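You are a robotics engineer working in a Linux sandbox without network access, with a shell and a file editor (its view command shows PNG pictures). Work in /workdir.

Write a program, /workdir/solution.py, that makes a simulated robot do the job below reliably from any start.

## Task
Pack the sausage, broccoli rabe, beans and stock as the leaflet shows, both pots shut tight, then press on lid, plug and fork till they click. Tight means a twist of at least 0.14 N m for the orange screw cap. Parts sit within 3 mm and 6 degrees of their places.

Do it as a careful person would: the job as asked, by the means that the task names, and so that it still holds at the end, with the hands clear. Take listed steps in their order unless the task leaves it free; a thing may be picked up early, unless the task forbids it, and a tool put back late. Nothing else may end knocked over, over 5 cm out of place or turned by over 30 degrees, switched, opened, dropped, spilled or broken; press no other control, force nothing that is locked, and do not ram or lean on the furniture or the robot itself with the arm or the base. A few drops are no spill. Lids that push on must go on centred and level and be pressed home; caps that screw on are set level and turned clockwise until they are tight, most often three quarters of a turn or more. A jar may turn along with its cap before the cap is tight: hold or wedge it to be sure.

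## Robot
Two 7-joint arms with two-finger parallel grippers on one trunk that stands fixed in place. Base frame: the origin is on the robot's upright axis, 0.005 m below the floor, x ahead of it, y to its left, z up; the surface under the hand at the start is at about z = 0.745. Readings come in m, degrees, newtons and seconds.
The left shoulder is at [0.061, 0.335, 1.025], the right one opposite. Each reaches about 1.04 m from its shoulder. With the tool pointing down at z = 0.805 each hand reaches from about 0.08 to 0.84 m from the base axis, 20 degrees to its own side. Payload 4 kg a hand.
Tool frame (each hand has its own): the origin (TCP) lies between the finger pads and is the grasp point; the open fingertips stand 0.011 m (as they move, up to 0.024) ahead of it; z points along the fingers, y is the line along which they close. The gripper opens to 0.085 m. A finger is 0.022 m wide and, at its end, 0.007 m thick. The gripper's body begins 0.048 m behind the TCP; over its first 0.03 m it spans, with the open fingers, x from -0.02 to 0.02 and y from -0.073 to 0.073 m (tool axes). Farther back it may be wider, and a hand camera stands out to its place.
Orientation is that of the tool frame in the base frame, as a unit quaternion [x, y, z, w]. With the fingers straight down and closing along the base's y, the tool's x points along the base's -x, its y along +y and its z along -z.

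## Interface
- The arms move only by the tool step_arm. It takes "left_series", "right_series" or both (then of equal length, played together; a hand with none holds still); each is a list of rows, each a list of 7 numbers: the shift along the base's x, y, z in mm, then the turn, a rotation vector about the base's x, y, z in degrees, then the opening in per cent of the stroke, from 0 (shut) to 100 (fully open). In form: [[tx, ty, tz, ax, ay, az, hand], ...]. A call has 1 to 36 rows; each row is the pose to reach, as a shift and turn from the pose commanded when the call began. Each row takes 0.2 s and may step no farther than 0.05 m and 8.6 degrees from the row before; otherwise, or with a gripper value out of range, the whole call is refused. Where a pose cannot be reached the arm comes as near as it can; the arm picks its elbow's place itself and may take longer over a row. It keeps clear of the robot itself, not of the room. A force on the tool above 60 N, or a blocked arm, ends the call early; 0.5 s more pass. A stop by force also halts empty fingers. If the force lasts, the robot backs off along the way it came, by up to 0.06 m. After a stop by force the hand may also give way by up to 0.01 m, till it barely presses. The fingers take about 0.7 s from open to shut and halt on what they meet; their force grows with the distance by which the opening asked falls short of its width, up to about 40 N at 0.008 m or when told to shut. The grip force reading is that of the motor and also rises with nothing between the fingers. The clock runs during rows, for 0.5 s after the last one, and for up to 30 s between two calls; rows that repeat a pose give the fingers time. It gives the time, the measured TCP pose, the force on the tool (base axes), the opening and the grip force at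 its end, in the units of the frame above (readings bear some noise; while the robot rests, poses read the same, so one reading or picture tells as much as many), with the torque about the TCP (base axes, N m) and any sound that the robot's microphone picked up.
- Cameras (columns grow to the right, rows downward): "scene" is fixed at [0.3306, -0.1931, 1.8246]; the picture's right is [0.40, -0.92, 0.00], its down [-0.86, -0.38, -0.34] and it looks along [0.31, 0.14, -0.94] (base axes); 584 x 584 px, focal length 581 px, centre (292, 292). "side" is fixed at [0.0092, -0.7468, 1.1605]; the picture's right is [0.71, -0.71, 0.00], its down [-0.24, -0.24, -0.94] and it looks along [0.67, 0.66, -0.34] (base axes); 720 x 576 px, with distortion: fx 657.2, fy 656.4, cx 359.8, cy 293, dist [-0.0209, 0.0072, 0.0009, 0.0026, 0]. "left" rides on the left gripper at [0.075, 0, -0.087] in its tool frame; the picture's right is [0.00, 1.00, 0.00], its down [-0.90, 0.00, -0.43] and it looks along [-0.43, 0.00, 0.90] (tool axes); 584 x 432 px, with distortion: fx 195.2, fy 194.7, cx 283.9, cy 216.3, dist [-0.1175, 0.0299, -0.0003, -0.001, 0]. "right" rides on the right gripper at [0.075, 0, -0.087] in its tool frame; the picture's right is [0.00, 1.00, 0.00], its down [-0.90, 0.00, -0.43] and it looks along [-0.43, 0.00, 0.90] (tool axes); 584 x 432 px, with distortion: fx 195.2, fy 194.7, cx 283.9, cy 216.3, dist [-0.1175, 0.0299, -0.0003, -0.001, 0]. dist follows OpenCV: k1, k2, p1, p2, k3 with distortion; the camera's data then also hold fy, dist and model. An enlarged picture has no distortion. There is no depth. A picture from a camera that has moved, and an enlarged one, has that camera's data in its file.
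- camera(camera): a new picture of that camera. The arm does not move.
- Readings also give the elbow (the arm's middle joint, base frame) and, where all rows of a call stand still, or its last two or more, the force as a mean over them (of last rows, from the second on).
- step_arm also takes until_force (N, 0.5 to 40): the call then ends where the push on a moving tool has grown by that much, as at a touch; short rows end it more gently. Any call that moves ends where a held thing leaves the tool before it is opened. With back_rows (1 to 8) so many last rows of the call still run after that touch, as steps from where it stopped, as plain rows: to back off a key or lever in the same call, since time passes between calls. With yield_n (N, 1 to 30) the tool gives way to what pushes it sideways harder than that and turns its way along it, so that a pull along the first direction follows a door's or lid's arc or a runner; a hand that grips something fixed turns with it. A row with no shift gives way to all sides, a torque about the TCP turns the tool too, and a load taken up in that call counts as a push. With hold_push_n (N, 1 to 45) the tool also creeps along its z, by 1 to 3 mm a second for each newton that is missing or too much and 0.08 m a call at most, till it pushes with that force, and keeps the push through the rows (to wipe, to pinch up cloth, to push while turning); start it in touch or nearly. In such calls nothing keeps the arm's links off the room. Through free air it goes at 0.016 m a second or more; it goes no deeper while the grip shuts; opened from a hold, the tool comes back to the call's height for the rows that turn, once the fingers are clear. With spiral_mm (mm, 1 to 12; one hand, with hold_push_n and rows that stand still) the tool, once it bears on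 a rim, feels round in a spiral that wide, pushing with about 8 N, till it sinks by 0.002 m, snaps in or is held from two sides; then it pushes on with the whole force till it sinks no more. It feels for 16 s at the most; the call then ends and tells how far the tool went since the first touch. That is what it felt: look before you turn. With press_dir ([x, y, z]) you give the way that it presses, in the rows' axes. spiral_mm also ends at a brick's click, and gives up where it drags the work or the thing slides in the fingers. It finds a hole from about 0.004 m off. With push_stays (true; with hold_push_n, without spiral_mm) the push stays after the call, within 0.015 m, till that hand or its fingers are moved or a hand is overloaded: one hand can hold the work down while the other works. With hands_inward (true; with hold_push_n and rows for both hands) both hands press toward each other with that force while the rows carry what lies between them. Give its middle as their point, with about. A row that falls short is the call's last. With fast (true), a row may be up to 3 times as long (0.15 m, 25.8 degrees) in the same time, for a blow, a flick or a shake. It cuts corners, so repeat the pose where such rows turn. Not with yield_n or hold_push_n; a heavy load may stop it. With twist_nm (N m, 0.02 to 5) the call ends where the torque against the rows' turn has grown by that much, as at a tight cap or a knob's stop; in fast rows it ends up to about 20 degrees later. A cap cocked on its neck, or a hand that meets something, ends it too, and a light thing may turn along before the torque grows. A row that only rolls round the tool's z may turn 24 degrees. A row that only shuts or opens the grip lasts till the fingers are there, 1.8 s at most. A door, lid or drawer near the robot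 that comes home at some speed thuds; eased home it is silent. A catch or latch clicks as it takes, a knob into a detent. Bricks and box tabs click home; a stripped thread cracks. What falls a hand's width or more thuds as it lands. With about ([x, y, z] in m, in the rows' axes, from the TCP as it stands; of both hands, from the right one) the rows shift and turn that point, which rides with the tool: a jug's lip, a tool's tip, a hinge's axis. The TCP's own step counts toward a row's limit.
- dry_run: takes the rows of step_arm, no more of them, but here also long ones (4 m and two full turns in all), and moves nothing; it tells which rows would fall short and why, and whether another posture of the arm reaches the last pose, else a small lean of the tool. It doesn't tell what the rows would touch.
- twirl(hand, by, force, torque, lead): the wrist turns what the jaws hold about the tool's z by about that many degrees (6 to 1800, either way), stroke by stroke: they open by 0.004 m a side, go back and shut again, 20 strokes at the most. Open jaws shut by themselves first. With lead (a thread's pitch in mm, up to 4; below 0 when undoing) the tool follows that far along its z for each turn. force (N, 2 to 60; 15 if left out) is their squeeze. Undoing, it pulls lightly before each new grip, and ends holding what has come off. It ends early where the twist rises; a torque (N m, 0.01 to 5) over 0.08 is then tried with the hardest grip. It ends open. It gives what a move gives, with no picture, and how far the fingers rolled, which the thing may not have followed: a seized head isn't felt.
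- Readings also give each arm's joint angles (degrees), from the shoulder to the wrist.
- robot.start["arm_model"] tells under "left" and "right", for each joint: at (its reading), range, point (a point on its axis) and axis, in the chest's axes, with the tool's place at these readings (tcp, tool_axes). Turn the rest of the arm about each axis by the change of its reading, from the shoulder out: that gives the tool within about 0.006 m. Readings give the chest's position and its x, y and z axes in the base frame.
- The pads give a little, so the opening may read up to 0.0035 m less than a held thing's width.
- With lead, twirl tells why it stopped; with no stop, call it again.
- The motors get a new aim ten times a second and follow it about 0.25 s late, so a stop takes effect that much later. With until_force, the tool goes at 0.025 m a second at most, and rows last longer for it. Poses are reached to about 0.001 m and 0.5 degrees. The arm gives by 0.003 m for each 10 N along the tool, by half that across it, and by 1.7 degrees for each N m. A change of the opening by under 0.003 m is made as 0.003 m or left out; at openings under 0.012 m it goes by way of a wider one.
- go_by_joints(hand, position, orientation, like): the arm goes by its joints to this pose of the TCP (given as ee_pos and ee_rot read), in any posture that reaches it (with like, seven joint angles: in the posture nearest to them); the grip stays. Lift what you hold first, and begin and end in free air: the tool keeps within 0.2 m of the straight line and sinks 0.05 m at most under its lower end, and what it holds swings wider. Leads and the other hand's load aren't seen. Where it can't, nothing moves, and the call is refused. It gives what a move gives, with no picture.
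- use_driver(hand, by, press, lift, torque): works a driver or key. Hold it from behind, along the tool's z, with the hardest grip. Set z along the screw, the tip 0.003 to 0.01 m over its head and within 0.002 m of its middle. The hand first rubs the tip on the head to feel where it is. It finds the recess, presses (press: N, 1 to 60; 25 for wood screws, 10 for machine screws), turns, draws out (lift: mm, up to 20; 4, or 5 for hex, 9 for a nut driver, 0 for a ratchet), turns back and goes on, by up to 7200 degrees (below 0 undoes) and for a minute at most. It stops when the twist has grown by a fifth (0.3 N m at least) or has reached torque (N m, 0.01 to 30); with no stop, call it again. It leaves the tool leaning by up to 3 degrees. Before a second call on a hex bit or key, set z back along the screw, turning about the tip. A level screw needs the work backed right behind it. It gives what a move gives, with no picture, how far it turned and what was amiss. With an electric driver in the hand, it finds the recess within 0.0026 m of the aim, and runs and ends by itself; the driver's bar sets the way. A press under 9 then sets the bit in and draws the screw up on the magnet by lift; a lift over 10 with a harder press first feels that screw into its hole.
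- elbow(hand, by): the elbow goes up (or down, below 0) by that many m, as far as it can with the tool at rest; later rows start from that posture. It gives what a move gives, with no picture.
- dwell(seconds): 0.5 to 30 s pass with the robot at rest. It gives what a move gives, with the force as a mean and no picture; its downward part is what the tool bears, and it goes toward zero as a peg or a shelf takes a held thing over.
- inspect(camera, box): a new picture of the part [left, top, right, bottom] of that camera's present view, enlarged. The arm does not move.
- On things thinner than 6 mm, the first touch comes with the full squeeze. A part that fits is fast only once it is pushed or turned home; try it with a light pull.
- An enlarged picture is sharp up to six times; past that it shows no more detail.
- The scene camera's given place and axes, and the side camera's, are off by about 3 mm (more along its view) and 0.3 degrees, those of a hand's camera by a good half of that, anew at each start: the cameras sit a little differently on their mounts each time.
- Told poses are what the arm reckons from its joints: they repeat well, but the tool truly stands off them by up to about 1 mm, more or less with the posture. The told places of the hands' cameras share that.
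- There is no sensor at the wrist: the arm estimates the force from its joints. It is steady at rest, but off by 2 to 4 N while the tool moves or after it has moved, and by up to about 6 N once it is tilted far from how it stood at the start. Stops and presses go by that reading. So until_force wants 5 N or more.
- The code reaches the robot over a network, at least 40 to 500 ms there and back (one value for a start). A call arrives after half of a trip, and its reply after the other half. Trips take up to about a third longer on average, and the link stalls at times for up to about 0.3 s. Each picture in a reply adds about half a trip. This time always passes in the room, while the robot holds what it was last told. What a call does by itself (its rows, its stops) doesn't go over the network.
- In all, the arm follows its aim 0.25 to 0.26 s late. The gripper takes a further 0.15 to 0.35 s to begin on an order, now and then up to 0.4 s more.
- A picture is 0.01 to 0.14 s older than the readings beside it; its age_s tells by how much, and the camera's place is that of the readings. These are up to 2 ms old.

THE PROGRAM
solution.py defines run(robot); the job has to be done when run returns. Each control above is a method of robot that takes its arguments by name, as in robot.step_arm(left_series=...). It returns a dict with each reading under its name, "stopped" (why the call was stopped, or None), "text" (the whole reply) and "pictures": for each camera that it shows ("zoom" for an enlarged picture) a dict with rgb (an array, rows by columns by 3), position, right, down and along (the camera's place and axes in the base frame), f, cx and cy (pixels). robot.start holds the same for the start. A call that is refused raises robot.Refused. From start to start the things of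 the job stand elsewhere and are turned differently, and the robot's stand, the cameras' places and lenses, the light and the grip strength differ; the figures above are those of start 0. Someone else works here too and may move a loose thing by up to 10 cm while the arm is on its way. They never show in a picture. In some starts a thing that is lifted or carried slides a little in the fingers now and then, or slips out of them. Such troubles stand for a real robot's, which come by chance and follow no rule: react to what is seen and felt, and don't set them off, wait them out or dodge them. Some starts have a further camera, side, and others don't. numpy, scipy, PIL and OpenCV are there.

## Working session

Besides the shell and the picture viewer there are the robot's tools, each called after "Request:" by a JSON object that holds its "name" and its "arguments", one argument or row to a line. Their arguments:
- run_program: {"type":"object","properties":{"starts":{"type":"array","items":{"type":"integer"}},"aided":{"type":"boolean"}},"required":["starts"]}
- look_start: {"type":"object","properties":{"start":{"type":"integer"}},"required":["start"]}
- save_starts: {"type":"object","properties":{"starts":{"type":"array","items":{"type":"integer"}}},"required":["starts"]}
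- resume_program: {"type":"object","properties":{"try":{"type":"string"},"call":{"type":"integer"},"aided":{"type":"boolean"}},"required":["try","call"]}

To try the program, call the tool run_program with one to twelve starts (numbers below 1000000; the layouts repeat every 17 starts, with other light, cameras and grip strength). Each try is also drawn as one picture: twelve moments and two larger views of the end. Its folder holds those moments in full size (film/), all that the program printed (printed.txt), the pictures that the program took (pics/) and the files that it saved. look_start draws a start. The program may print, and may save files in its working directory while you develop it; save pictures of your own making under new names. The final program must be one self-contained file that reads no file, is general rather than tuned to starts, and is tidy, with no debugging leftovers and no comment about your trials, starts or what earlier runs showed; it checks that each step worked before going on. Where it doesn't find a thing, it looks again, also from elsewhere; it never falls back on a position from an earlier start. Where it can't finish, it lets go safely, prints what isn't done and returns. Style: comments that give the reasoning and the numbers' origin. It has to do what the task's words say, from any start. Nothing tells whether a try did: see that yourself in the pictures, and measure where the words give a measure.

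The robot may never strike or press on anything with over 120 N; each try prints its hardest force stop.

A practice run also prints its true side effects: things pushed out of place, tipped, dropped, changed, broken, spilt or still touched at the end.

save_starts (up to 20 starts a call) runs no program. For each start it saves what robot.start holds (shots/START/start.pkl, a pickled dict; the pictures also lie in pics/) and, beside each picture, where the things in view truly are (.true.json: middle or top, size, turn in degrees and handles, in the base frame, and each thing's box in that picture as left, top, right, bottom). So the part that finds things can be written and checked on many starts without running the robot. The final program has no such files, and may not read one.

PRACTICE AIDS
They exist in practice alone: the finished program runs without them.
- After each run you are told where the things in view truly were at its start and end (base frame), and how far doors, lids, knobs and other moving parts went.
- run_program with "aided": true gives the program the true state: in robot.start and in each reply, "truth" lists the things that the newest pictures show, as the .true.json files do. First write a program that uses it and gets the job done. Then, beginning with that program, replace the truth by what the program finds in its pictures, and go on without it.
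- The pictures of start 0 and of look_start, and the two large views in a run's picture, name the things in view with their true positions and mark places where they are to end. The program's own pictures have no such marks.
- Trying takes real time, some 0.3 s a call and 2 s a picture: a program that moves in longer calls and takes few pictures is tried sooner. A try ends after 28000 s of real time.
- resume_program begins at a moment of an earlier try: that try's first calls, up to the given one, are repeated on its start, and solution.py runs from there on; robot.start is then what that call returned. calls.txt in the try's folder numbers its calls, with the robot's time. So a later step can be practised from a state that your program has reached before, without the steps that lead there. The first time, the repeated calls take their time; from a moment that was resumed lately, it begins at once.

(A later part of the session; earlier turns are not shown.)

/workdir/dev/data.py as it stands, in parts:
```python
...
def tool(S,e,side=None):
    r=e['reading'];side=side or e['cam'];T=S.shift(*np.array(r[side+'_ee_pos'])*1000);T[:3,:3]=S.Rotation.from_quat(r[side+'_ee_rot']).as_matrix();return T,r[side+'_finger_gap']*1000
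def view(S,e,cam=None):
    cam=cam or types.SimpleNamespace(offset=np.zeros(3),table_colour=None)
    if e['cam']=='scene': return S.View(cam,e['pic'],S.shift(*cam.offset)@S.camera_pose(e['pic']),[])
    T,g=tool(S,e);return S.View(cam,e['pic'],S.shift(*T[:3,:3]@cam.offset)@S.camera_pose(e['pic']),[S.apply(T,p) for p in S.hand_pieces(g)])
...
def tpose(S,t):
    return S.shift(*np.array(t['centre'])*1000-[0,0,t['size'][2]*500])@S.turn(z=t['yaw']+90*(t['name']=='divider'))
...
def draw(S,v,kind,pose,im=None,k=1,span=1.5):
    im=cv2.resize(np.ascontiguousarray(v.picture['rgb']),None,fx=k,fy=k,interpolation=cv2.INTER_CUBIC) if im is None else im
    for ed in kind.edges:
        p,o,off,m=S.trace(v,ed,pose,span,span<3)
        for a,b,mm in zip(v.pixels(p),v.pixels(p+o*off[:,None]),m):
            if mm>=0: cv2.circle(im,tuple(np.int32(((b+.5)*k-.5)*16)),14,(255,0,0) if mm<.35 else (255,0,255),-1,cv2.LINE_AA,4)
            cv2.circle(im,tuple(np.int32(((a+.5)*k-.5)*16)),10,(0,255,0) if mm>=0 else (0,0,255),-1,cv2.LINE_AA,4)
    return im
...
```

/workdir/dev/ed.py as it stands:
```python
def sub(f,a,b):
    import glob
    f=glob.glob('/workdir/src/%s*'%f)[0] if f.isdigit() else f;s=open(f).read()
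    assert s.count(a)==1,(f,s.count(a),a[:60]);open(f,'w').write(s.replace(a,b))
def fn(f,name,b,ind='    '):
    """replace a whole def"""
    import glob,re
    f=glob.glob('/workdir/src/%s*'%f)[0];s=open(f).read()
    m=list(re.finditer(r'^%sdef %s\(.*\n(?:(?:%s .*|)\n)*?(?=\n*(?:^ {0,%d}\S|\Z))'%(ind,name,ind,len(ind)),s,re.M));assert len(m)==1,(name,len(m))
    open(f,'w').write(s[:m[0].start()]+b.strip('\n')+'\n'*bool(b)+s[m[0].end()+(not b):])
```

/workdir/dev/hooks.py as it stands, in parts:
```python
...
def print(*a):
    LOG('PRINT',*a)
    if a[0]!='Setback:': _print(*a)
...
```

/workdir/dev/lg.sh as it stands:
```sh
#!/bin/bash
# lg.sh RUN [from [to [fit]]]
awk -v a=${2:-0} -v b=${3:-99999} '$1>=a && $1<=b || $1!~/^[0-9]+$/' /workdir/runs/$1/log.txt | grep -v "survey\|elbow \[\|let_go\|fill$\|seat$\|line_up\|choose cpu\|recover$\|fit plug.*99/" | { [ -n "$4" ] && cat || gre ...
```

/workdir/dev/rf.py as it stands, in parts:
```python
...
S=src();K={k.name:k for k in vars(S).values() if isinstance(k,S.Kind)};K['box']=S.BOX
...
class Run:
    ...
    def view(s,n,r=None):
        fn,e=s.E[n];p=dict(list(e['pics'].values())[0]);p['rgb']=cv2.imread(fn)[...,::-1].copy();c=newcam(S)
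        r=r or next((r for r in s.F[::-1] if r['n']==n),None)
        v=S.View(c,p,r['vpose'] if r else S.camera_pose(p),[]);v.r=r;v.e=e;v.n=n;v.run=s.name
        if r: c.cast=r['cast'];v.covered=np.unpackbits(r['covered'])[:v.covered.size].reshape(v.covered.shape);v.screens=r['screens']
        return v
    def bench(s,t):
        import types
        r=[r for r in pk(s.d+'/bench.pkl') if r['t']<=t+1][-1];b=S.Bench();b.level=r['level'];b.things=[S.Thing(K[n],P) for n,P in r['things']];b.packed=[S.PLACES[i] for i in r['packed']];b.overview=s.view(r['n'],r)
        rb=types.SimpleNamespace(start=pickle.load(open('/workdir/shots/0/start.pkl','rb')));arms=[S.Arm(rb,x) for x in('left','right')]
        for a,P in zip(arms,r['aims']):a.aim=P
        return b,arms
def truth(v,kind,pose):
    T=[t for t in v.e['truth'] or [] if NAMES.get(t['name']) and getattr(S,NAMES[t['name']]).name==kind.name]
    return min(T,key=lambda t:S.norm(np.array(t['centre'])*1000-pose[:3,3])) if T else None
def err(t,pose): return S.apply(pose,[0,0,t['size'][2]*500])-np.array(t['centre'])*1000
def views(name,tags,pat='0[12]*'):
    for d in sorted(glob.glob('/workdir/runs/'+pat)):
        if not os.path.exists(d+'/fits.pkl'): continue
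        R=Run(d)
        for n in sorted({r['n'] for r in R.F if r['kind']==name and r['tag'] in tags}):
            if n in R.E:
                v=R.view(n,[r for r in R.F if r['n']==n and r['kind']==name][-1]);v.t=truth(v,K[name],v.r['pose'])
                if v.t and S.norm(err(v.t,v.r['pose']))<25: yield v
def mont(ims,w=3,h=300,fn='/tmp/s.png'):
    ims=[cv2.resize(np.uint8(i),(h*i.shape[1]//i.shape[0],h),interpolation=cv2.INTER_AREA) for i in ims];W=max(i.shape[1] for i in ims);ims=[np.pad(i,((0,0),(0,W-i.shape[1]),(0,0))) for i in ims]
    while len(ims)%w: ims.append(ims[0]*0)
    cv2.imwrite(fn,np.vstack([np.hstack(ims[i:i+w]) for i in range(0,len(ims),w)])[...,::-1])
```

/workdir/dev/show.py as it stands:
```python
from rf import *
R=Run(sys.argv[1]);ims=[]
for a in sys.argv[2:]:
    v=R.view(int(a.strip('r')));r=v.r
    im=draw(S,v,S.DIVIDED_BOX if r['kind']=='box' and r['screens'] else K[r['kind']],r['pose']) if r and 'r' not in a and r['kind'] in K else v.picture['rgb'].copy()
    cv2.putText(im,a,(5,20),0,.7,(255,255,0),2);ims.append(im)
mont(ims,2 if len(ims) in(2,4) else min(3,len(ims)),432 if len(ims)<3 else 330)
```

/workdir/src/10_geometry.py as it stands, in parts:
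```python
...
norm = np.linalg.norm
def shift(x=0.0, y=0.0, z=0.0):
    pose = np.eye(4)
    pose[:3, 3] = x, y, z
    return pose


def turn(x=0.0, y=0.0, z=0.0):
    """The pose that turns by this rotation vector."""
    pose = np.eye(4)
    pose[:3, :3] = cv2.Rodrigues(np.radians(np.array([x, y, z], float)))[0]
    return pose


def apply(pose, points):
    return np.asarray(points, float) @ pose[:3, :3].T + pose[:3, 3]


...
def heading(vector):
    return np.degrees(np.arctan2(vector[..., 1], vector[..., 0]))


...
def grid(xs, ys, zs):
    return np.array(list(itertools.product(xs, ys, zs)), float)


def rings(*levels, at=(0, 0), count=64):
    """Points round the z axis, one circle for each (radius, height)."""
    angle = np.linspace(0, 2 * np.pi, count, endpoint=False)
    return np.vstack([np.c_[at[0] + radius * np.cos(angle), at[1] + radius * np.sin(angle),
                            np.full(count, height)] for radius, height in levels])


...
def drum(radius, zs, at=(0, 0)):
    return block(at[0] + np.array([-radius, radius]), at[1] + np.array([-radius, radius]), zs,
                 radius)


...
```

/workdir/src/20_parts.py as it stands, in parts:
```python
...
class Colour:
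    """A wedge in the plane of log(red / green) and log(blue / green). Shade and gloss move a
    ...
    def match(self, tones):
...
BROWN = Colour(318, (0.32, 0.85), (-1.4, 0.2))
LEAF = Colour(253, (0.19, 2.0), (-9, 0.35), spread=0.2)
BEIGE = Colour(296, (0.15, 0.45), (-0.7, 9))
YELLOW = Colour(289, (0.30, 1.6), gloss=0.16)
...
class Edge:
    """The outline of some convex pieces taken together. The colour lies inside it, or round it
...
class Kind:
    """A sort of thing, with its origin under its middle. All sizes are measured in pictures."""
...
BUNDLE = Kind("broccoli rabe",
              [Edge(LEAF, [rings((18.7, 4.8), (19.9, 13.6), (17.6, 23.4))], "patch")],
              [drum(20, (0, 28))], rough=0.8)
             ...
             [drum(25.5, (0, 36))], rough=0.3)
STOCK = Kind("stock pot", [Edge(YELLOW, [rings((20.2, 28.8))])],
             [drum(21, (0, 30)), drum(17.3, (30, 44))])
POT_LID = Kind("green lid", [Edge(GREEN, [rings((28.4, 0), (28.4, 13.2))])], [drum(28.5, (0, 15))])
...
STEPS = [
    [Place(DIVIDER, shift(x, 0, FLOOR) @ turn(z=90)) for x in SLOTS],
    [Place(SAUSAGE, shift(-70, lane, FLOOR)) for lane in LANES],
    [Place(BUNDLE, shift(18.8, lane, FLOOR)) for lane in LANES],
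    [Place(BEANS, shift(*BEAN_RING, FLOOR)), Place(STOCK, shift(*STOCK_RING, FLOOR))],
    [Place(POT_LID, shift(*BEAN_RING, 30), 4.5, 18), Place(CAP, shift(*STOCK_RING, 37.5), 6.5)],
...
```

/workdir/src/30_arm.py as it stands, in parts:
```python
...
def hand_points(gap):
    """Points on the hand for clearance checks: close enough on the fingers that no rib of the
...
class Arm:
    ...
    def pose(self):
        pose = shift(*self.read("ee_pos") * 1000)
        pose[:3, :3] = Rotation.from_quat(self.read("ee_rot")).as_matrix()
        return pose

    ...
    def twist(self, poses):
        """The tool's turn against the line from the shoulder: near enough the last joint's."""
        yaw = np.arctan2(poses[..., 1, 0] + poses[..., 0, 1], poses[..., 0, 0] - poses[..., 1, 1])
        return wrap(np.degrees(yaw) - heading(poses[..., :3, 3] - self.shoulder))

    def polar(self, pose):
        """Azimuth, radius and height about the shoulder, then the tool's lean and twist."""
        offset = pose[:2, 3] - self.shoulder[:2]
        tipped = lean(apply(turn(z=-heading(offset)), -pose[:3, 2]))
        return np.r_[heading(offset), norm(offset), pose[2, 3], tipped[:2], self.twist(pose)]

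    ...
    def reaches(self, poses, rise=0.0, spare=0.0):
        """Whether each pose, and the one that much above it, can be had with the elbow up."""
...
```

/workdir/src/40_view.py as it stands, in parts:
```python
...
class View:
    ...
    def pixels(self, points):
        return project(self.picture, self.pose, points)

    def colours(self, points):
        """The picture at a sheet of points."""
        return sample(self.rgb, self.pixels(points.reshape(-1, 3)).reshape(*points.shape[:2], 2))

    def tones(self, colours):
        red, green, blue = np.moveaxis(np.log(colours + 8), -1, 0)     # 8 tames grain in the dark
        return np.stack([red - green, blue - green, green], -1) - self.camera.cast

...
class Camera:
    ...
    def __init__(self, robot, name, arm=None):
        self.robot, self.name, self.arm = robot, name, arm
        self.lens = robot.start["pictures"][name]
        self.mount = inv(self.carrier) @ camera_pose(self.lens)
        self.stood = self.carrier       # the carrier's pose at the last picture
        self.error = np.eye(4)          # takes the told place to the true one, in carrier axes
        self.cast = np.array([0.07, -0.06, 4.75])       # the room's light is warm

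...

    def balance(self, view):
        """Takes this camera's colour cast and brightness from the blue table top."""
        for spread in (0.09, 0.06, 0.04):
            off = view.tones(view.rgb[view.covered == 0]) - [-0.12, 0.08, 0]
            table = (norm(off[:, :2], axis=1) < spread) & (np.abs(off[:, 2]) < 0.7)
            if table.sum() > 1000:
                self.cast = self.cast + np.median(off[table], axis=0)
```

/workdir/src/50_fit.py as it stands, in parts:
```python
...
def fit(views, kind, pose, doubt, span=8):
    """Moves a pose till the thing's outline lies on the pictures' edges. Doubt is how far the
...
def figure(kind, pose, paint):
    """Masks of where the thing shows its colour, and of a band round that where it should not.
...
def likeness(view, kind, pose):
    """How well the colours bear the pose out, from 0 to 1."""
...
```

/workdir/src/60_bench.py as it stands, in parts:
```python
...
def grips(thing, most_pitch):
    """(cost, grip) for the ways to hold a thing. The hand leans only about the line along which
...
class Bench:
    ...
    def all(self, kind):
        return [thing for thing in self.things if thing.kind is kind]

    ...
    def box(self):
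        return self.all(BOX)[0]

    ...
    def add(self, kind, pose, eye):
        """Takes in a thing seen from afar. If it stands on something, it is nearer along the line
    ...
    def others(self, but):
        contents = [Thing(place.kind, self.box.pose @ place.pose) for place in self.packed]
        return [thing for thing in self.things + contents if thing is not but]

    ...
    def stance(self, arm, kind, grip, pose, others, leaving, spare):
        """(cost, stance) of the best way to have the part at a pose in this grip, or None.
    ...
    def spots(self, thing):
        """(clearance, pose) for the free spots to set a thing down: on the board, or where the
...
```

```bash
cd /workdir/dev; cat > /tmp/t.py <<'EOF'
import sys;sys.path.insert(0,'/workdir/dev')
from rf import *
for s in (10,14):
    R=Run('024_start%d'%s);b,arms=R.bench(1e4)
    print([(t.kind.name,t.pose[:3,3],round(S.heading(t.pose[:3,0]))) for t in b.things if t.kind in (S.BOX,S.LID,S.LEAFLET)])
    t=b.all(S.LID)[0];goal=b.box.pose@S.STEPS[5][0].pose
    for arm in arms:
      for nm,P,lv in [('take',t.pose,False),('goal',goal,True)]+[('spot',p,True) for _,p in b.spots(t)]:
        print(arm.side,nm,round(arm.polar(P)[1]),[('%d'%arm.twist(P@g) if b.stance(arm,S.LID,g,P,b.others(t),lv,3) else 'c' if arm.reaches(P@g,60,3) else '-') for c,g in S.grips(t,60)])
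EOF
OMP_NUM_THREADS=1 python /tmp/t.py | tr -d "',"
```

```text
[(box array([750.2  -7.2 741.7]) 108) (leaflet array([891.  -96.3 742.4]) -15) (box lid array([871.1 272.5 741.9]) -14)]
left take 813 [- - - - - - -9 - - - -9 - - - -9 - -9 -]
left goal 768 [- - - - - - - -46 133 - - -46 133 - - -46 - -46]
left spot 768 [- - - - - - 44 - - -135 44 - - -135 44 - 44 -]
left spot 768 [- - - - - - - 44 -135 - - 44 -135 - - 44 - 44]
right take 1010 [- - - - - - - - - - - - - - - - - -]
right goal 762 [- - - - - - - - - - - - - - - - - -]
right spot 762 [- - - - - - -7 - - - -7 - - - -7 - -7 -]
right spot 762 [- - - - - - - -7 - - - -7 - - - -7 - -7]
[(box array([ 741.6 -133.1  739.7]) -115) (leaflet array([ 914.3 -102.7  740. ]) -11) (box lid array([783.2 148.7 739.9]) -10)]
left take 746 [- - 3 - - - 3 - - - 3 - - - 3 - 3 -]
left goal 824 [- - - - - - - - - - - - - - - - - -]
left spot 824 [- - - - - - - - - - - 8 - - - 9 - 9]
left spot 824 [- - - - - - - - - - 8 - - - 9 - 9 -]
right take 867 [- - - - - - - - - - - - - - -44 - -44 -]
right goal 709 [- - - 48 -131 - - 48 -131 - - 49 -130 - - 49 - 49]
right spot 709 [- - - -41 138 - - -41 138 - - -41 138 - - -42 - -42]
right spot 709 [- - -41 - - 138 -41 - - 138 -41 - - 138 -42 - -42 -]
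```

```bash
cd /workdir/dev; ./lg.sh 024_start4 250 299 | grep -E "pick|lower"; ./lg.sh 024_start1 865 872 | head -3; grep "survey ->" ../runs/024_start1/log.txt | tail -1 | cut -c1-400; ./lg.sh 024_start13 596 660 fit | grep -v "fit rate\|fit box" | cut -c1-130 | awk '!/span 16/ || NR%6==0' | head -40
```

```text
 250 pick ===== sausage left cost 21.56 [-12.3 742.4 772.5 -12.0 -7.3 31.3] [-3.4 715.3 783.8 0 0 107.1]
 267 lower -> False [1.3 -0.9 11.4 0.2 -0.2 0.2] F [1.2 0.1 0.7] gap 41.6
 279 pick ===== sausage left cost 19.92 [-12.7 732.3 772.4 -11.9 -7.4 32.1] [-4.3 716.8 781.7 2.2 -6.7 -72.0]
 299 lower -> False [0.8 -0.1 11.2 0.1 -0.3 -0.2] F [-0.1 -1.0 2.0] gap 33.5
 866 push -> 820.8 [-2.3 0.7 3.3]
 870 check -> 0.2 [0.4 -0.4 -0.4 0 -0.2 0.2]
 870 PRINT Setback: no grip gets the plug to its place
  882   survey -> ('box', '[0.5, 0.4, -0.1] yaw -1 tilt 0/0') ('leaflet', '') ('rack', '') ('board', '') ('plug', '[1.7, -1.5, -0.5] yaw 0 tilt 99/98') ('fork', '[0.1, -1.7, 0.1] yaw 1 tilt 0/0') ('wooden ring', '')
 598 fit broccoli rabe #315 1 span 8 sup 0.87 d [-3.8 1.6 -7.9 0 0 0.1] err [-2.3 2.0 -7.8] tilt 0/0
 604 lower -> True [-0.5 0.1 -0.8 0 0.4 0] F [-0.1 1.3 -0.2] gap 61.9
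 604 fit broccoli rabe #319 1 span 4 sup 0.87 d [-2.3 2.2 -0.3 0 0 -0.9] err [-4.6 4.1 -8.1] tilt 0/0
 604 fit broccoli rabe #319 2 span 4 sup 0.83 d [0.8 -0.4 3.6 0 0 0] err [-1.5 1.6 -4.2] tilt 0/0
 605 lower -> True [-0.1 0.1 -0.2 0 0.4 -0.1] F [-0.1 1.0 -0.1] gap 61.9
 608 pick -> gap 38.4 F 7.2 cost 1.67 [-30.2 463.5 765.8 0 0 0] drop 0
 611 fit broccoli rabe #324 1 span 8 sup 0.89 d [-0.4 0.3 0 0 0 0] err [-2.5 2.4 -4.3] tilt 0/0
 617 lower -> True [-0.4 -0.1 -0.3 0.1 0 0.1] F [0 0.5 -1.2] gap 38.4
 622 fit broccoli rabe #332 1 span 8 sup 0.61 d [2.1 -2.7 0 0 0 -0.1] err [0.3 -1.3 -1.0] tilt 0/0
 622 check -> 1.14 [3.0 1.6 0 0 0 -0.1]
 622 pick ===== broccoli rabe left cost 11.65 [-20.2 660.1 773.0 0 0 -28.8] [-20.1 657.1 773.0 0 0 -13.9]
 628 fit broccoli rabe #336 1 span 8 sup 0.84 d [-2.7 4.3 -10.3 0 0 0] err [-2.4 3.0 -11.3] tilt 0/0
 628 PRINT Setback: the broccoli rabe is not where it was seen
 637 pick ===== broccoli rabe left cost 9.9 [-20.1 662.0 773.0 0 0 -24.5] [-20.1 657.1 773.0 0 0 -13.9]
 648 fit broccoli rabe #346 1 span 8 sup 0.9 d [-5.3 2.6 -9.5 0 0 0.2] err [-2.4 2.5 -10.4] tilt 0/0
 648 PRINT Setback: the broccoli rabe is not where it was seen
 657 sweep
```

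```bash
cd /workdir/dev; python show.py 024_start13 315 332 336
```

```text
(no output)
```

View /tmp/s.png

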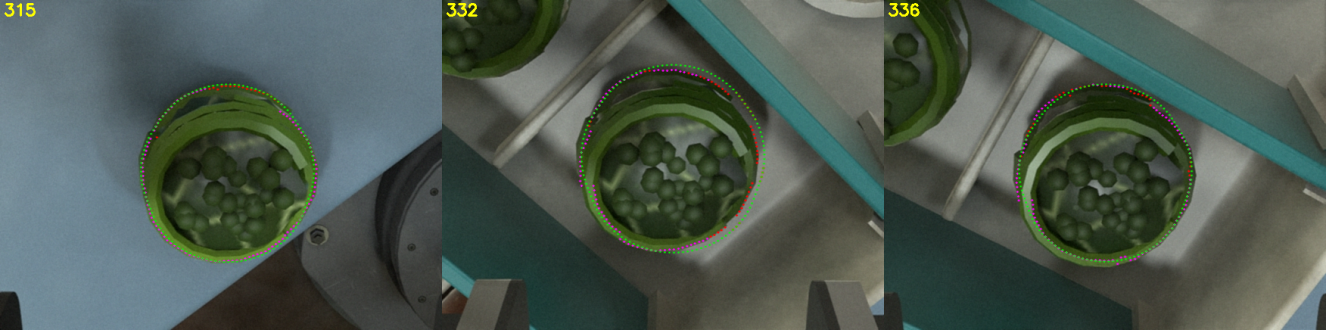

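```bash
cd /workdir/dev; cat > errs.py <<'EOF'
"""errs.py PREFIX: errors of the last fit of each stage, in tool axes (level)"""
from rf import *
import collections
A=collections.defaultdict(list)
for d in sorted(glob.glob('/workdir/runs/'+sys.argv[1]+'*')):
    R=Run(d)
    for n,r in {r['n']:r for r in R.F}.items():
        if n not in R.E or r['kind'] not in K: continue
        e=R.E[n][1]
        if e['args']['camera']=='scene': continue
        t=truth(types.SimpleNamespace(e=e),K[r['kind']],r['pose'])
        if not t or S.norm(err(t,r['pose']))>15: continue
        T,g=tool(S,e,e['args']['camera']);a=S.apply(S.turn(z=-S.heading(T[:3,0])),err(t,r['pose']))
        A[r['kind'],r['tag']].append(np.r_[a,r['sup']])
for (k,tag),v in sorted(A.items()):
    v=np.array(v)
    if tag in ('pick','measure_load','check','measure_box'): print('%-9s %-6s n%3d mean'%(k[:9],tag[-6:],len(v)),v.mean(0)[:3],'sd',v.std(0)[:3],'maxxy %.1f'%S.norm(v[:,:2],axis=1).max(),'minsup %.2f'%v[:,3].min())
EOF
OMP_NUM_THREADS=1 python errs.py 024
```

```text
bean pot  check  n  5 mean [1.1 0.1 0.5] sd [0.5 0.3 0.8] maxxy 1.8 minsup 0.69
bean pot  e_load n  5 mean [0.8 0.2 0.7] sd [0.4 0.4 0.6] maxxy 1.3 minsup 0.63
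bean pot  pick   n  5 mean [0.8 0.5 0.7] sd [0.3 0.3 0.7] maxxy 1.3 minsup 0.74
box       re_box n154 mean [ 0.6 -0.   0.1] sd [0.5 0.6 0.7] maxxy 2.1 minsup 0.86
box lid   check  n  3 mean [ 0.4 -0.3 -0.9] sd [0.5 0.3 0.4] maxxy 1.1 minsup 0.82
box lid   re_box n  8 mean [ 0.6 -0.7 -0.5] sd [0.5 0.7 0.4] maxxy 1.8 minsup 0.91
box lid   e_load n  3 mean [ 0.3 -0.1 -0.2] sd [0.4 0.1 0.1] maxxy 0.7 minsup 0.73
box lid   pick   n  4 mean [ 0.3 -0.6 -0.2] sd [0.3 0.3 0.3] maxxy 1.1 minsup 0.94
broccoli  check  n 19 mean [ 0.3  0.1 -0.5] sd [0.8 0.6 3. ] maxxy 2.7 minsup 0.61
broccoli  e_load n 19 mean [-0.7  0.  -1.8] sd [1.3 0.6 2.8] maxxy 4.0 minsup 0.87
broccoli  pick   n 24 mean [-0.5 -0.  -1.8] sd [1.2 0.7 2.6] maxxy 2.9 minsup 0.81
divider   check  n 14 mean [ 1.3  0.1 -0.3] sd [0.9 0.5 0.5] maxxy 3.1 minsup 0.95
divider   e_load n 14 mean [ 0.4  0.1 -0.2] sd [0.5 0.6 0.6] maxxy 1.3 minsup 0.95
divider   pick   n 15 mean [ 0.1  0.1 -0.1] sd [0.5 0.5 0.7] maxxy 1.0 minsup 0.86
fork      check  n  2 mean [ 0.7 -0.3  1.3] sd [0.2 0.3 0.3] maxxy 0.9 minsup 0.96
fork      e_load n  2 mean [ 0.4 -0.1  0.8] sd [0.6 0.2 0.4] maxxy 1.0 minsup 0.97
fork      pick   n  2 mean [ 0.7 -0.5  0.6] sd [0.6 0.5 0.2] maxxy 1.3 minsup 0.87
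green lid check  n  5 mean [ 0.2 -0.1 -1.5] sd [0.3 0.4 0.7] maxxy 0.8 minsup 0.83
green lid e_load n  6 mean [ 0.5 -0.2  0.2] sd [0.3 0.5 0.6] maxxy 1.0 minsup 0.86
green lid pick   n  5 mean [ 0.7 -0.2  0.2] sd [0.2 0.3 0.4] maxxy 1.2 minsup 0.90
orange ca check  n  6 mean [ 0.9 -0.1  0.3] sd [0.4 0.5 0.7] maxxy 2.0 minsup 0.73
orange ca e_load n  5 mean [ 1.   0.1 -0. ] sd [0.2 0.5 0.4] maxxy 1.5 minsup 0.89
orange ca pick   n  5 mean [ 0.7  0.  -0. ] sd [0.4 0.3 0.6] maxxy 1.2 minsup 0.94
plug      check  n  2 mean [ 0.2 -0.5 -0.4] sd [0.7 0.5 0.5] maxxy 1.2 minsup 0.98
plug      e_load n  2 mean [ 0.3 -0.1  0.5] sd [0.4 0.1 0.2] maxxy 0.7 minsup 1.00
plug      pick   n  2 mean [ 0.6 -0.1  0.7] sd [0.2 0.3 0.4] maxxy 0.8 minsup 0.99
sausage   check  n 20 mean [ 0.3 -0.1  0.2] sd [0.5 0.4 0.5] maxxy 1.2 minsup 0.89
sausage   e_load n 20 mean [ 0.1  0.2 -0.5] sd [0.4 0.4 0.7] maxxy 1.1 minsup 0.82
sausage   pick   n 26 mean [0.5 0.1 0.2] sd [0.5 0.5 0.5] maxxy 1.9 minsup 0.95
stock pot check  n  5 mean [ 1.3 -0.   0.7] sd [0.6 0.6 0.6] maxxy 2.3 minsup 0.64
stock pot e_load n  5 mean [ 2.6 -0.1  2.1] sd [0.4 0.7 0.8] maxxy 3.2 minsup 0.57
stock pot pick   n  6 mean [0.7 0.2 0.6] sd [0.2 0.8 0.6] maxxy 1.5 minsup 0.80
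```

```bash
cd /workdir/dev; cat > /tmp/t.py <<'EOF'
import sys;sys.path.insert(0,'/workdir/dev')
from rf import *
R=Run('024_start1');b,arms=R.bench(1e4)
t=b.all(S.PLUG)[0];print(t.pose,b.level,len(b.spots(t)))
for arm in arms:
    print([('ok' if b.stance(arm,S.PLUG,g,t.pose,b.others(t),False,6) else 'c' if b.stance(arm,S.PLUG,g,S.shift(z=3)@t.pose,[],False,6) else '-') for c,g in S.grips(t,100)])
P=t.pose@S.turn(z=S.heading(t.pose[2,:2]))
print([round(S.apply(P@g,S.hand_points(16))[:,2].min()-b.level,1) for c,g in S.grips(t,100)])
ims=[]
for v in list(views('stock pot',['measure_load'],'024*'))[:2]: ims.append(draw(S,v,S.STOCK,v.r['pose']))
for d in glob.glob('/workdir/runs/02[0-3]*'):
    if not os.path.exists(d+'/fits.pkl'): continue
    R=Run(d)
    for n,(fn,e) in R.E.items():
        T=[t for t in e['truth'] or [] if 'stock' in t['name'] and t['tilt']>60]
        if T and e['tag'] in('measure','survey') and 'zoom' in e['pics']:
            v=R.view(n);px=v.pixels(np.array([T[0]['centre']])*1000)[0]
            if (abs(px/v.size-.5)<.3).all(): print(R.name,n,e['tag'],T[0]['tilt'],end='; ');ims.append(v.picture['rgb'])
mont(ims[:4],4,260)
EOF
OMP_NUM_THREADS=1 python /tmp/t.py
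```

```text
[[  0.1  -0.4  -0.9 480.7]
 [ -0.1  -0.9   0.4 271.4]
 [ -1.    0.   -0.2 740.1]
 [  0.    0.    0.    1. ]] 730.5600118691164 308
['-', '-', '-', '-', '-', '-', '-', '-', 'c']
['-', '-', '-', '-', '-', '-', '-', '-', '-']
[np.float64(-206.0), np.float64(1.8), np.float64(-223.5), np.float64(1.5), np.float64(-238.4), np.float64(1.2), np.float64(-260.1), np.float64(0.4), np.float64(0.1)]
023_start2 288 survey 92; 023_start2 294 measure 92; 023_start2 295 measure 92; 023_start2 301 survey 92; 023_start2 306 measure 92; 023_start2 307 measure 92; 023_start2 313 survey 92; 023_start2 349 measure 92; 023_start2 350 measure 92; 023_start2 356 survey 92; 023_start2 364 measure 92; 023_start2 365 measure 92; 023_start2 371 survey 92; 023_start2 378 measure 92; 023_start2 379 measure 92; 023_start2 385 survey 92; 023_start2 392 measure 92; 023_start2 393 measure 92; 023_start2 399 survey 92; 023_start2 406 measure 92; 023_start2 407 measure 92; 023_start2 413 survey 92; 023_start2 420 measure 92; 023_start2 421 measure 92; 
```

View /tmp/s.png

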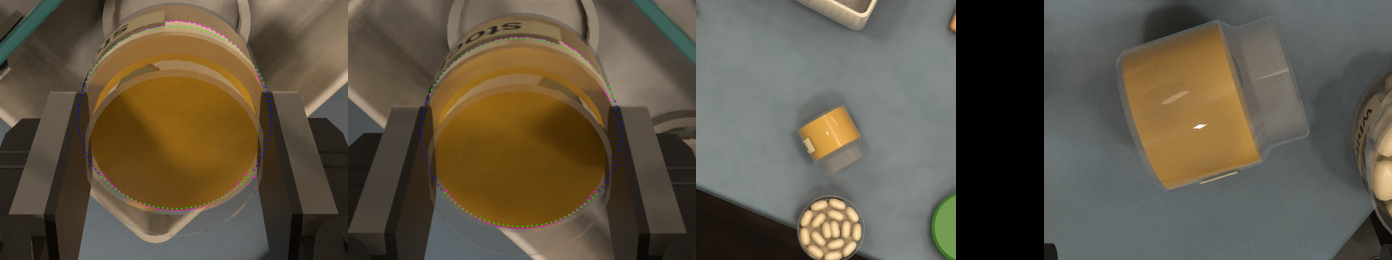

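```bash
cd /workdir/dev; cat > /tmp/t.py <<'EOF'
import sys;sys.path.insert(0,'/workdir/dev')
from rf import *
V=list(views('stock pot',['measure_load','pick','check'],'024*'))
for R_,z,sort in [(20.2,28.8,'body'),(20.8,28.8,'body'),(20.8,27.5,'body'),(20.2,28.8,'patch'),(19.6,28.8,'patch')]:
    k=S.Kind('s',[S.Edge(S.YELLOW,[S.rings((R_,z))],sort)],S.STOCK.solids);o=''
    for tag in ('measure_load','pick','check'):
        E=[]
        for v in V:
            if v.r['tag']==tag:
                P,s=S.fit([v],k,v.r['guess'],(1,.4,3,.3,1.2,.7) if tag=='measure_load' else v.r['doubt'],8);E.append(np.r_[S.apply(S.turn(z=-S.heading(-v.pose[:3,1])),err(v.t,P)),s*10])
        o+=' %s %s'%(tag[-4:],np.mean(E,0))
    print(R_,z,sort,o)
for tag in ('measure','check'):
    print(tag,np.array([S.likeness(v,S.BUNDLE,v.r['pose']) for v in views('broccoli rabe',[tag],'024*')]))
v=Run('024_start13').view(336);m=S.LEAF.match(v.tones(v.rgb));ins,band=S.figure(S.BUNDLE,v.r['pose'],v.paint);print(m[ins].mean(),m[band].mean())
ims=[np.dstack([m*255]*3)]
for v in list(views('box lid',['measure'],'024*'))[:2]:
    xs,ys=np.meshgrid(np.arange(-50,50,.2),np.arange(-30,30,.2));im=v.colours(S.apply(v.r['pose'],np.stack([xs,ys,xs*0+34],-1).reshape(-1,3)).reshape(*xs.shape,3))
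    im[::4,50]=im[::4,450]=(255,0,0);ims.append(im)
mont(ims,3,300)
EOF
OMP_NUM_THREADS=1 python /tmp/t.py
```

```text
20.2 28.8 body  load [ 1.1 -0.   1.   7.6] pick [0.7 0.3 0.6 9. ] heck [ 1.3 -0.   0.7  7.2]
20.8 28.8 body  load [ 1.2 -0.   0.1  7.4] pick [-0.3  0.3 -1.5  8.5] heck [0.9 0.1 0.3 7.4]
20.8 27.5 body  load [ 1.1 -0.   1.2  7.4] pick [-0.9  0.3 -1.1  9. ] heck [0.6 0.  0.4 7.6]
20.2 28.8 patch  load [ 0.7 -0.   0.7  7.9] pick [0.5 0.3 0.2 7.1] heck [0.8 0.1 0.1 9.7]
19.6 28.8 patch  load [ 0.8 -0.   1.7  6.6] pick [0.4 0.2 1.  6.1] heck [ 1.4 -0.1  0.7  7. ]
measure [0.9 0.8 0.8 0.9 0.8 0.9 0.9 0.9 0.9 0.9 0.9 1.  0.9 0.3 0.9 0.8 0.3 0.2 0.2 0.9 1.  0.9 0.9 0.9 0.9 1. ]
check [0.9 0.6 0.7 0.8 0.9 0.9 0.9 0.9 0.9 0.2 0.7 0.2 0.8 0.9 0.9 0.8 0.9 0.9 0.9]
0.18226297 0.020094138
```

View /tmp/s.png

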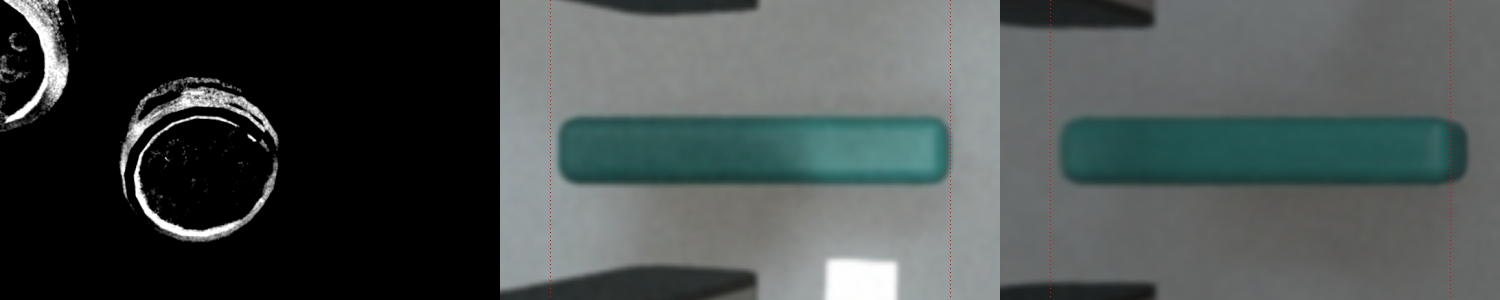

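```bash
cd /workdir/dev; cat > /tmp/t.py <<'EOF'
import sys;sys.path.insert(0,'/workdir/dev')
from rf import *
V=list(views('broccoli rabe',['measure','check','measure_load'],'02[34]*'))
seen=set()
for v in V:
    key=v.run,v.e['args']['camera']
    if key in seen or v.r['tag']!='check': continue
    seen.add(key);ins,band=S.figure(S.BUNDLE,v.r['pose'],v.paint);t=v.tones(v.rgb[ins]);h=S.heading(t)%360;b=np.median(v.tones(v.rgb[band]),0)
    print(key[0][2:],key[1][0],'hue',np.percentile(h,[15,50,85]).round(),'str',np.percentile(S.norm(t[:,:2],axis=1),[15,50,85])*100//1,'band',b[:2]*100//1,'cast',v.camera.cast[:2]*100//1)
for C in [S.LEAF,S.Colour(243,(.17,2),(-9,.35),.3),S.Colour(240,(.15,2),(-9,.35),.35),S.Colour(246,(.19,2),(-9,.35),.35)]:
    k=S.Kind('b',[S.Edge(C,S.BUNDLE.edges[0].pieces,'patch')],S.BUNDLE.solids,rough=.8);o=''
    for tag in ('measure','check'):
        E=[]
        for v in V:
            if v.r['tag']==tag and v.t['tilt']<3:
                G=S.shift(*np.array(v.t['centre'])*1000-[0,0,14]);P,s=S.fit([v],k,G,S.FLAT,8);Q=S.fit([v],k,G,(12,12,15,.05,.05,1),8)[0];E.append(np.r_[S.apply(S.turn(z=-S.heading(-v.pose[:3,1])),err(v.t,P))[:2],err(v.t,Q)[2],s*10,10*S.likeness(v,k,P)])
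        o+=' | %s sd %s min %s'%(np.mean(E,0),np.std(E,0)[:3],np.min(E,0)[3:])
    print(C.hue,o)
EOF
OMP_NUM_THREADS=1 python /tmp/t.py
```

```text
3_start1 r hue [250. 254. 258.] str [29. 51. 81.] band [ 4. -9.] cast [ 5. -6.]
3_start1 l hue [225. 239. 247.] str [22. 51. 86.] band [-6. -4.] cast [ 7. -8.]
3_start2 l hue [249. 253. 258.] str [29. 55. 92.] band [  3. -10.] cast [ 4. -7.]
3_start2 r hue [251. 254. 257.] str [28. 56. 88.] band [  4. -10.] cast [ 5. -8.]
3_start3 r hue [250. 254. 259.] str [23. 48. 71.] band [  5. -11.] cast [ 9. -8.]
3_start5 l hue [250. 253. 259.] str [30. 54. 81.] band [  5. -11.] cast [ 1. -7.]
3_start5 r hue [251. 255. 259.] str [32. 56. 81.] band [ 4. -9.] cast [ 2. -7.]
3_start7 r hue [250. 253. 258.] str [27. 56. 86.] band [  4. -11.] cast [  7. -10.]
3_start7 l hue [250. 253. 258.] str [23. 54. 79.] band [  4. -10.] cast [ 6. -6.]
4_start1 r hue [250. 254. 258.] str [29. 51. 83.] band [ 4. -9.] cast [ 5. -6.]
4_start1 l hue [225. 239. 247.] str [22. 51. 87.] band [-6. -4.] cast [ 7. -8.]
4_start10 r hue [250. 254. 258.] str [25. 49. 78.] band [  4. -11.] cast [ 3. -6.]
4_start10 l hue [250. 254. 260.] str [24. 51. 77.] band [ 4. -8.] cast [ 5. -5.]
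4_start11 l hue [249. 253. 258.] str [23. 52. 81.] band [ 4. -9.] cast [-1. -2.]
4_start11 r hue [250. 254. 260.] str [27. 52. 83.] band [  4. -10.] cast [ 2. -5.]
4_start13 l hue [218. 230. 242.] str [34. 60. 92.] band [-14.   6.] cast [ 11. -15.]
4_start13 r hue [232. 241. 247.] str [30. 51. 80.] band [-6. -2.] cast [ 8. -8.]
4_start14 r hue [252. 255. 259.] str [24. 57. 86.] band [  4. -11.] cast [ 1. -3.]
4_start7 r hue [250. 253. 257.] str [27. 55. 84.] band [  4. -10.] cast [  7. -10.]
4_start7 l hue [250. 253. 258.] str [27. 54. 82.] band [  4. -11.] cast [ 6. -6.]
253  | [ 0.3 -0.2 -2.5  9.5  8.4] sd [0.7 0.7 3.6] min [5.5 1.5] | [ 0.2 -0.2 -0.9  9.6  8. ] sd [0.7 0.6 3.6] min [4.7 1.8]
243  | [ 0.3 -0.2 -1.8  9.4  8.5] sd [0.5 0.7 3.4] min [6.3 6.1] | [ 0.2 -0.  -0.2  9.9  8.5] sd [0.6 0.5 1.7] min [9.5 6.4]
240  | [ 0.4 -0.2 -1.6  9.3  8.4] sd [0.5 0.7 3.5] min [6.2 7. ] | [ 0.2 -0.   0.   9.9  8.5] sd [0.6 0.5 1.7] min [9.4 7.3]
246  | [ 0.2 -0.2 -1.3  9.9  9. ] sd [0.5 0.6 2.6] min [8.8 5.9] | [ 0.2 -0.  -0.1 10.   8.6] sd [0.5 0.5 1.8] min [9.6 6.2]
```

```bash
cd /workdir && cat > /tmp/e.py <<'EOF'
import sys;sys.path.insert(0,'/workdir/dev')
from ed import *
fn('40','balance','''
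    def balance(self, view):
        """Takes this camera's colour cast and brightness from the table top, which is the bluest
        of the colours that fill much of a picture."""
        pixels = cv2.blur(view.rgb, (5, 5))[view.covered == 0][::23]
        offs = view.tones(pixels) - [-0.12, 0.08, 0]

        def like(off):
            return offs[norm(offs[:, :2] - off[:2], axis=1) < 0.035]

        common = [off for off in offs[::29] if len(like(off)) > 0.04 * len(offs)]
        off = max(common or offs[:1], key=lambda off: off[1] - off[0])
        for _ in range(5):
            off = np.median(like(off), axis=0)
        self.cast = self.cast + off
''')
sub('40',"np.array([0.07, -0.06, 4.75])       # the room's light is warm","np.zeros(3)")
sub('20','LEAF = Colour(253, (0.19, 2.0), (-9, 0.35), spread=0.2)','LEAF = Colour(250, (0.19, 2.0), (-9, 0.35), spread=0.27)')
sub('20','''[Edge(YELLOW, [rings((20.2, 28.8))])],
             [drum(21, (0, 30)), drum(17.3, (30, 44))])''','''[Edge(YELLOW, [rings((20.2, 28.8))], "patch")],
             [drum(21, (0, 30)), drum(17.3, (30, 44))], rough=0.4)''')
EOF
python /tmp/e.py; cd dev; cat > bal.py <<'EOF'
from rf import *
A={}
for d in sorted(glob.glob('/workdir/runs/0[2-9]*')):
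    if not os.path.exists(d+'/fits.pkl'): continue
    R=Run(d);seen=set()
    for n,(fn,e) in R.E.items():
        cam=e['args']['camera'];B=[t for t in e['truth'] or [] if t['name']=='supper box']
        if cam in seen or not B: continue
        seen.add(cam);v=R.view(n);v.camera.cast=np.zeros(3);v.camera.balance(v)
        t=np.median(v.tones(v.colours(S.apply(tpose(S,B[0]),S.grid(range(-60,61,10),range(-40,41,10),[4]))[None]))[0],0)
        A[d.split('start')[1],cam]=np.r_[t,v.camera.cast]*100
for c in('scene','left','right'):
    a=np.array([v for k,v in A.items() if k[1]==c]);print(c,len(a),'min',a.min(0).round(),'max',a.max(0).round())
print([(k,v.round()) for k,v in A.items() if S.norm(v[:2]-[4,-10])>4])
EOF
OMP_NUM_THREADS=1 python bal.py
```

```text
scene 11 min [  3.  -8.  44.   1.  -9. 463.] max [  5.  -7.  54.   8.  -3. 505.]
left 11 min [  5.  -9.  38.  -7.  -7. 456.] max [  6.  -8.  50.   7.   1. 493.]
right 11 min [  5. -10.  29.  -2.  -9. 460.] max [  7.  -8.  39.   9.  -1. 492.]
[]
```

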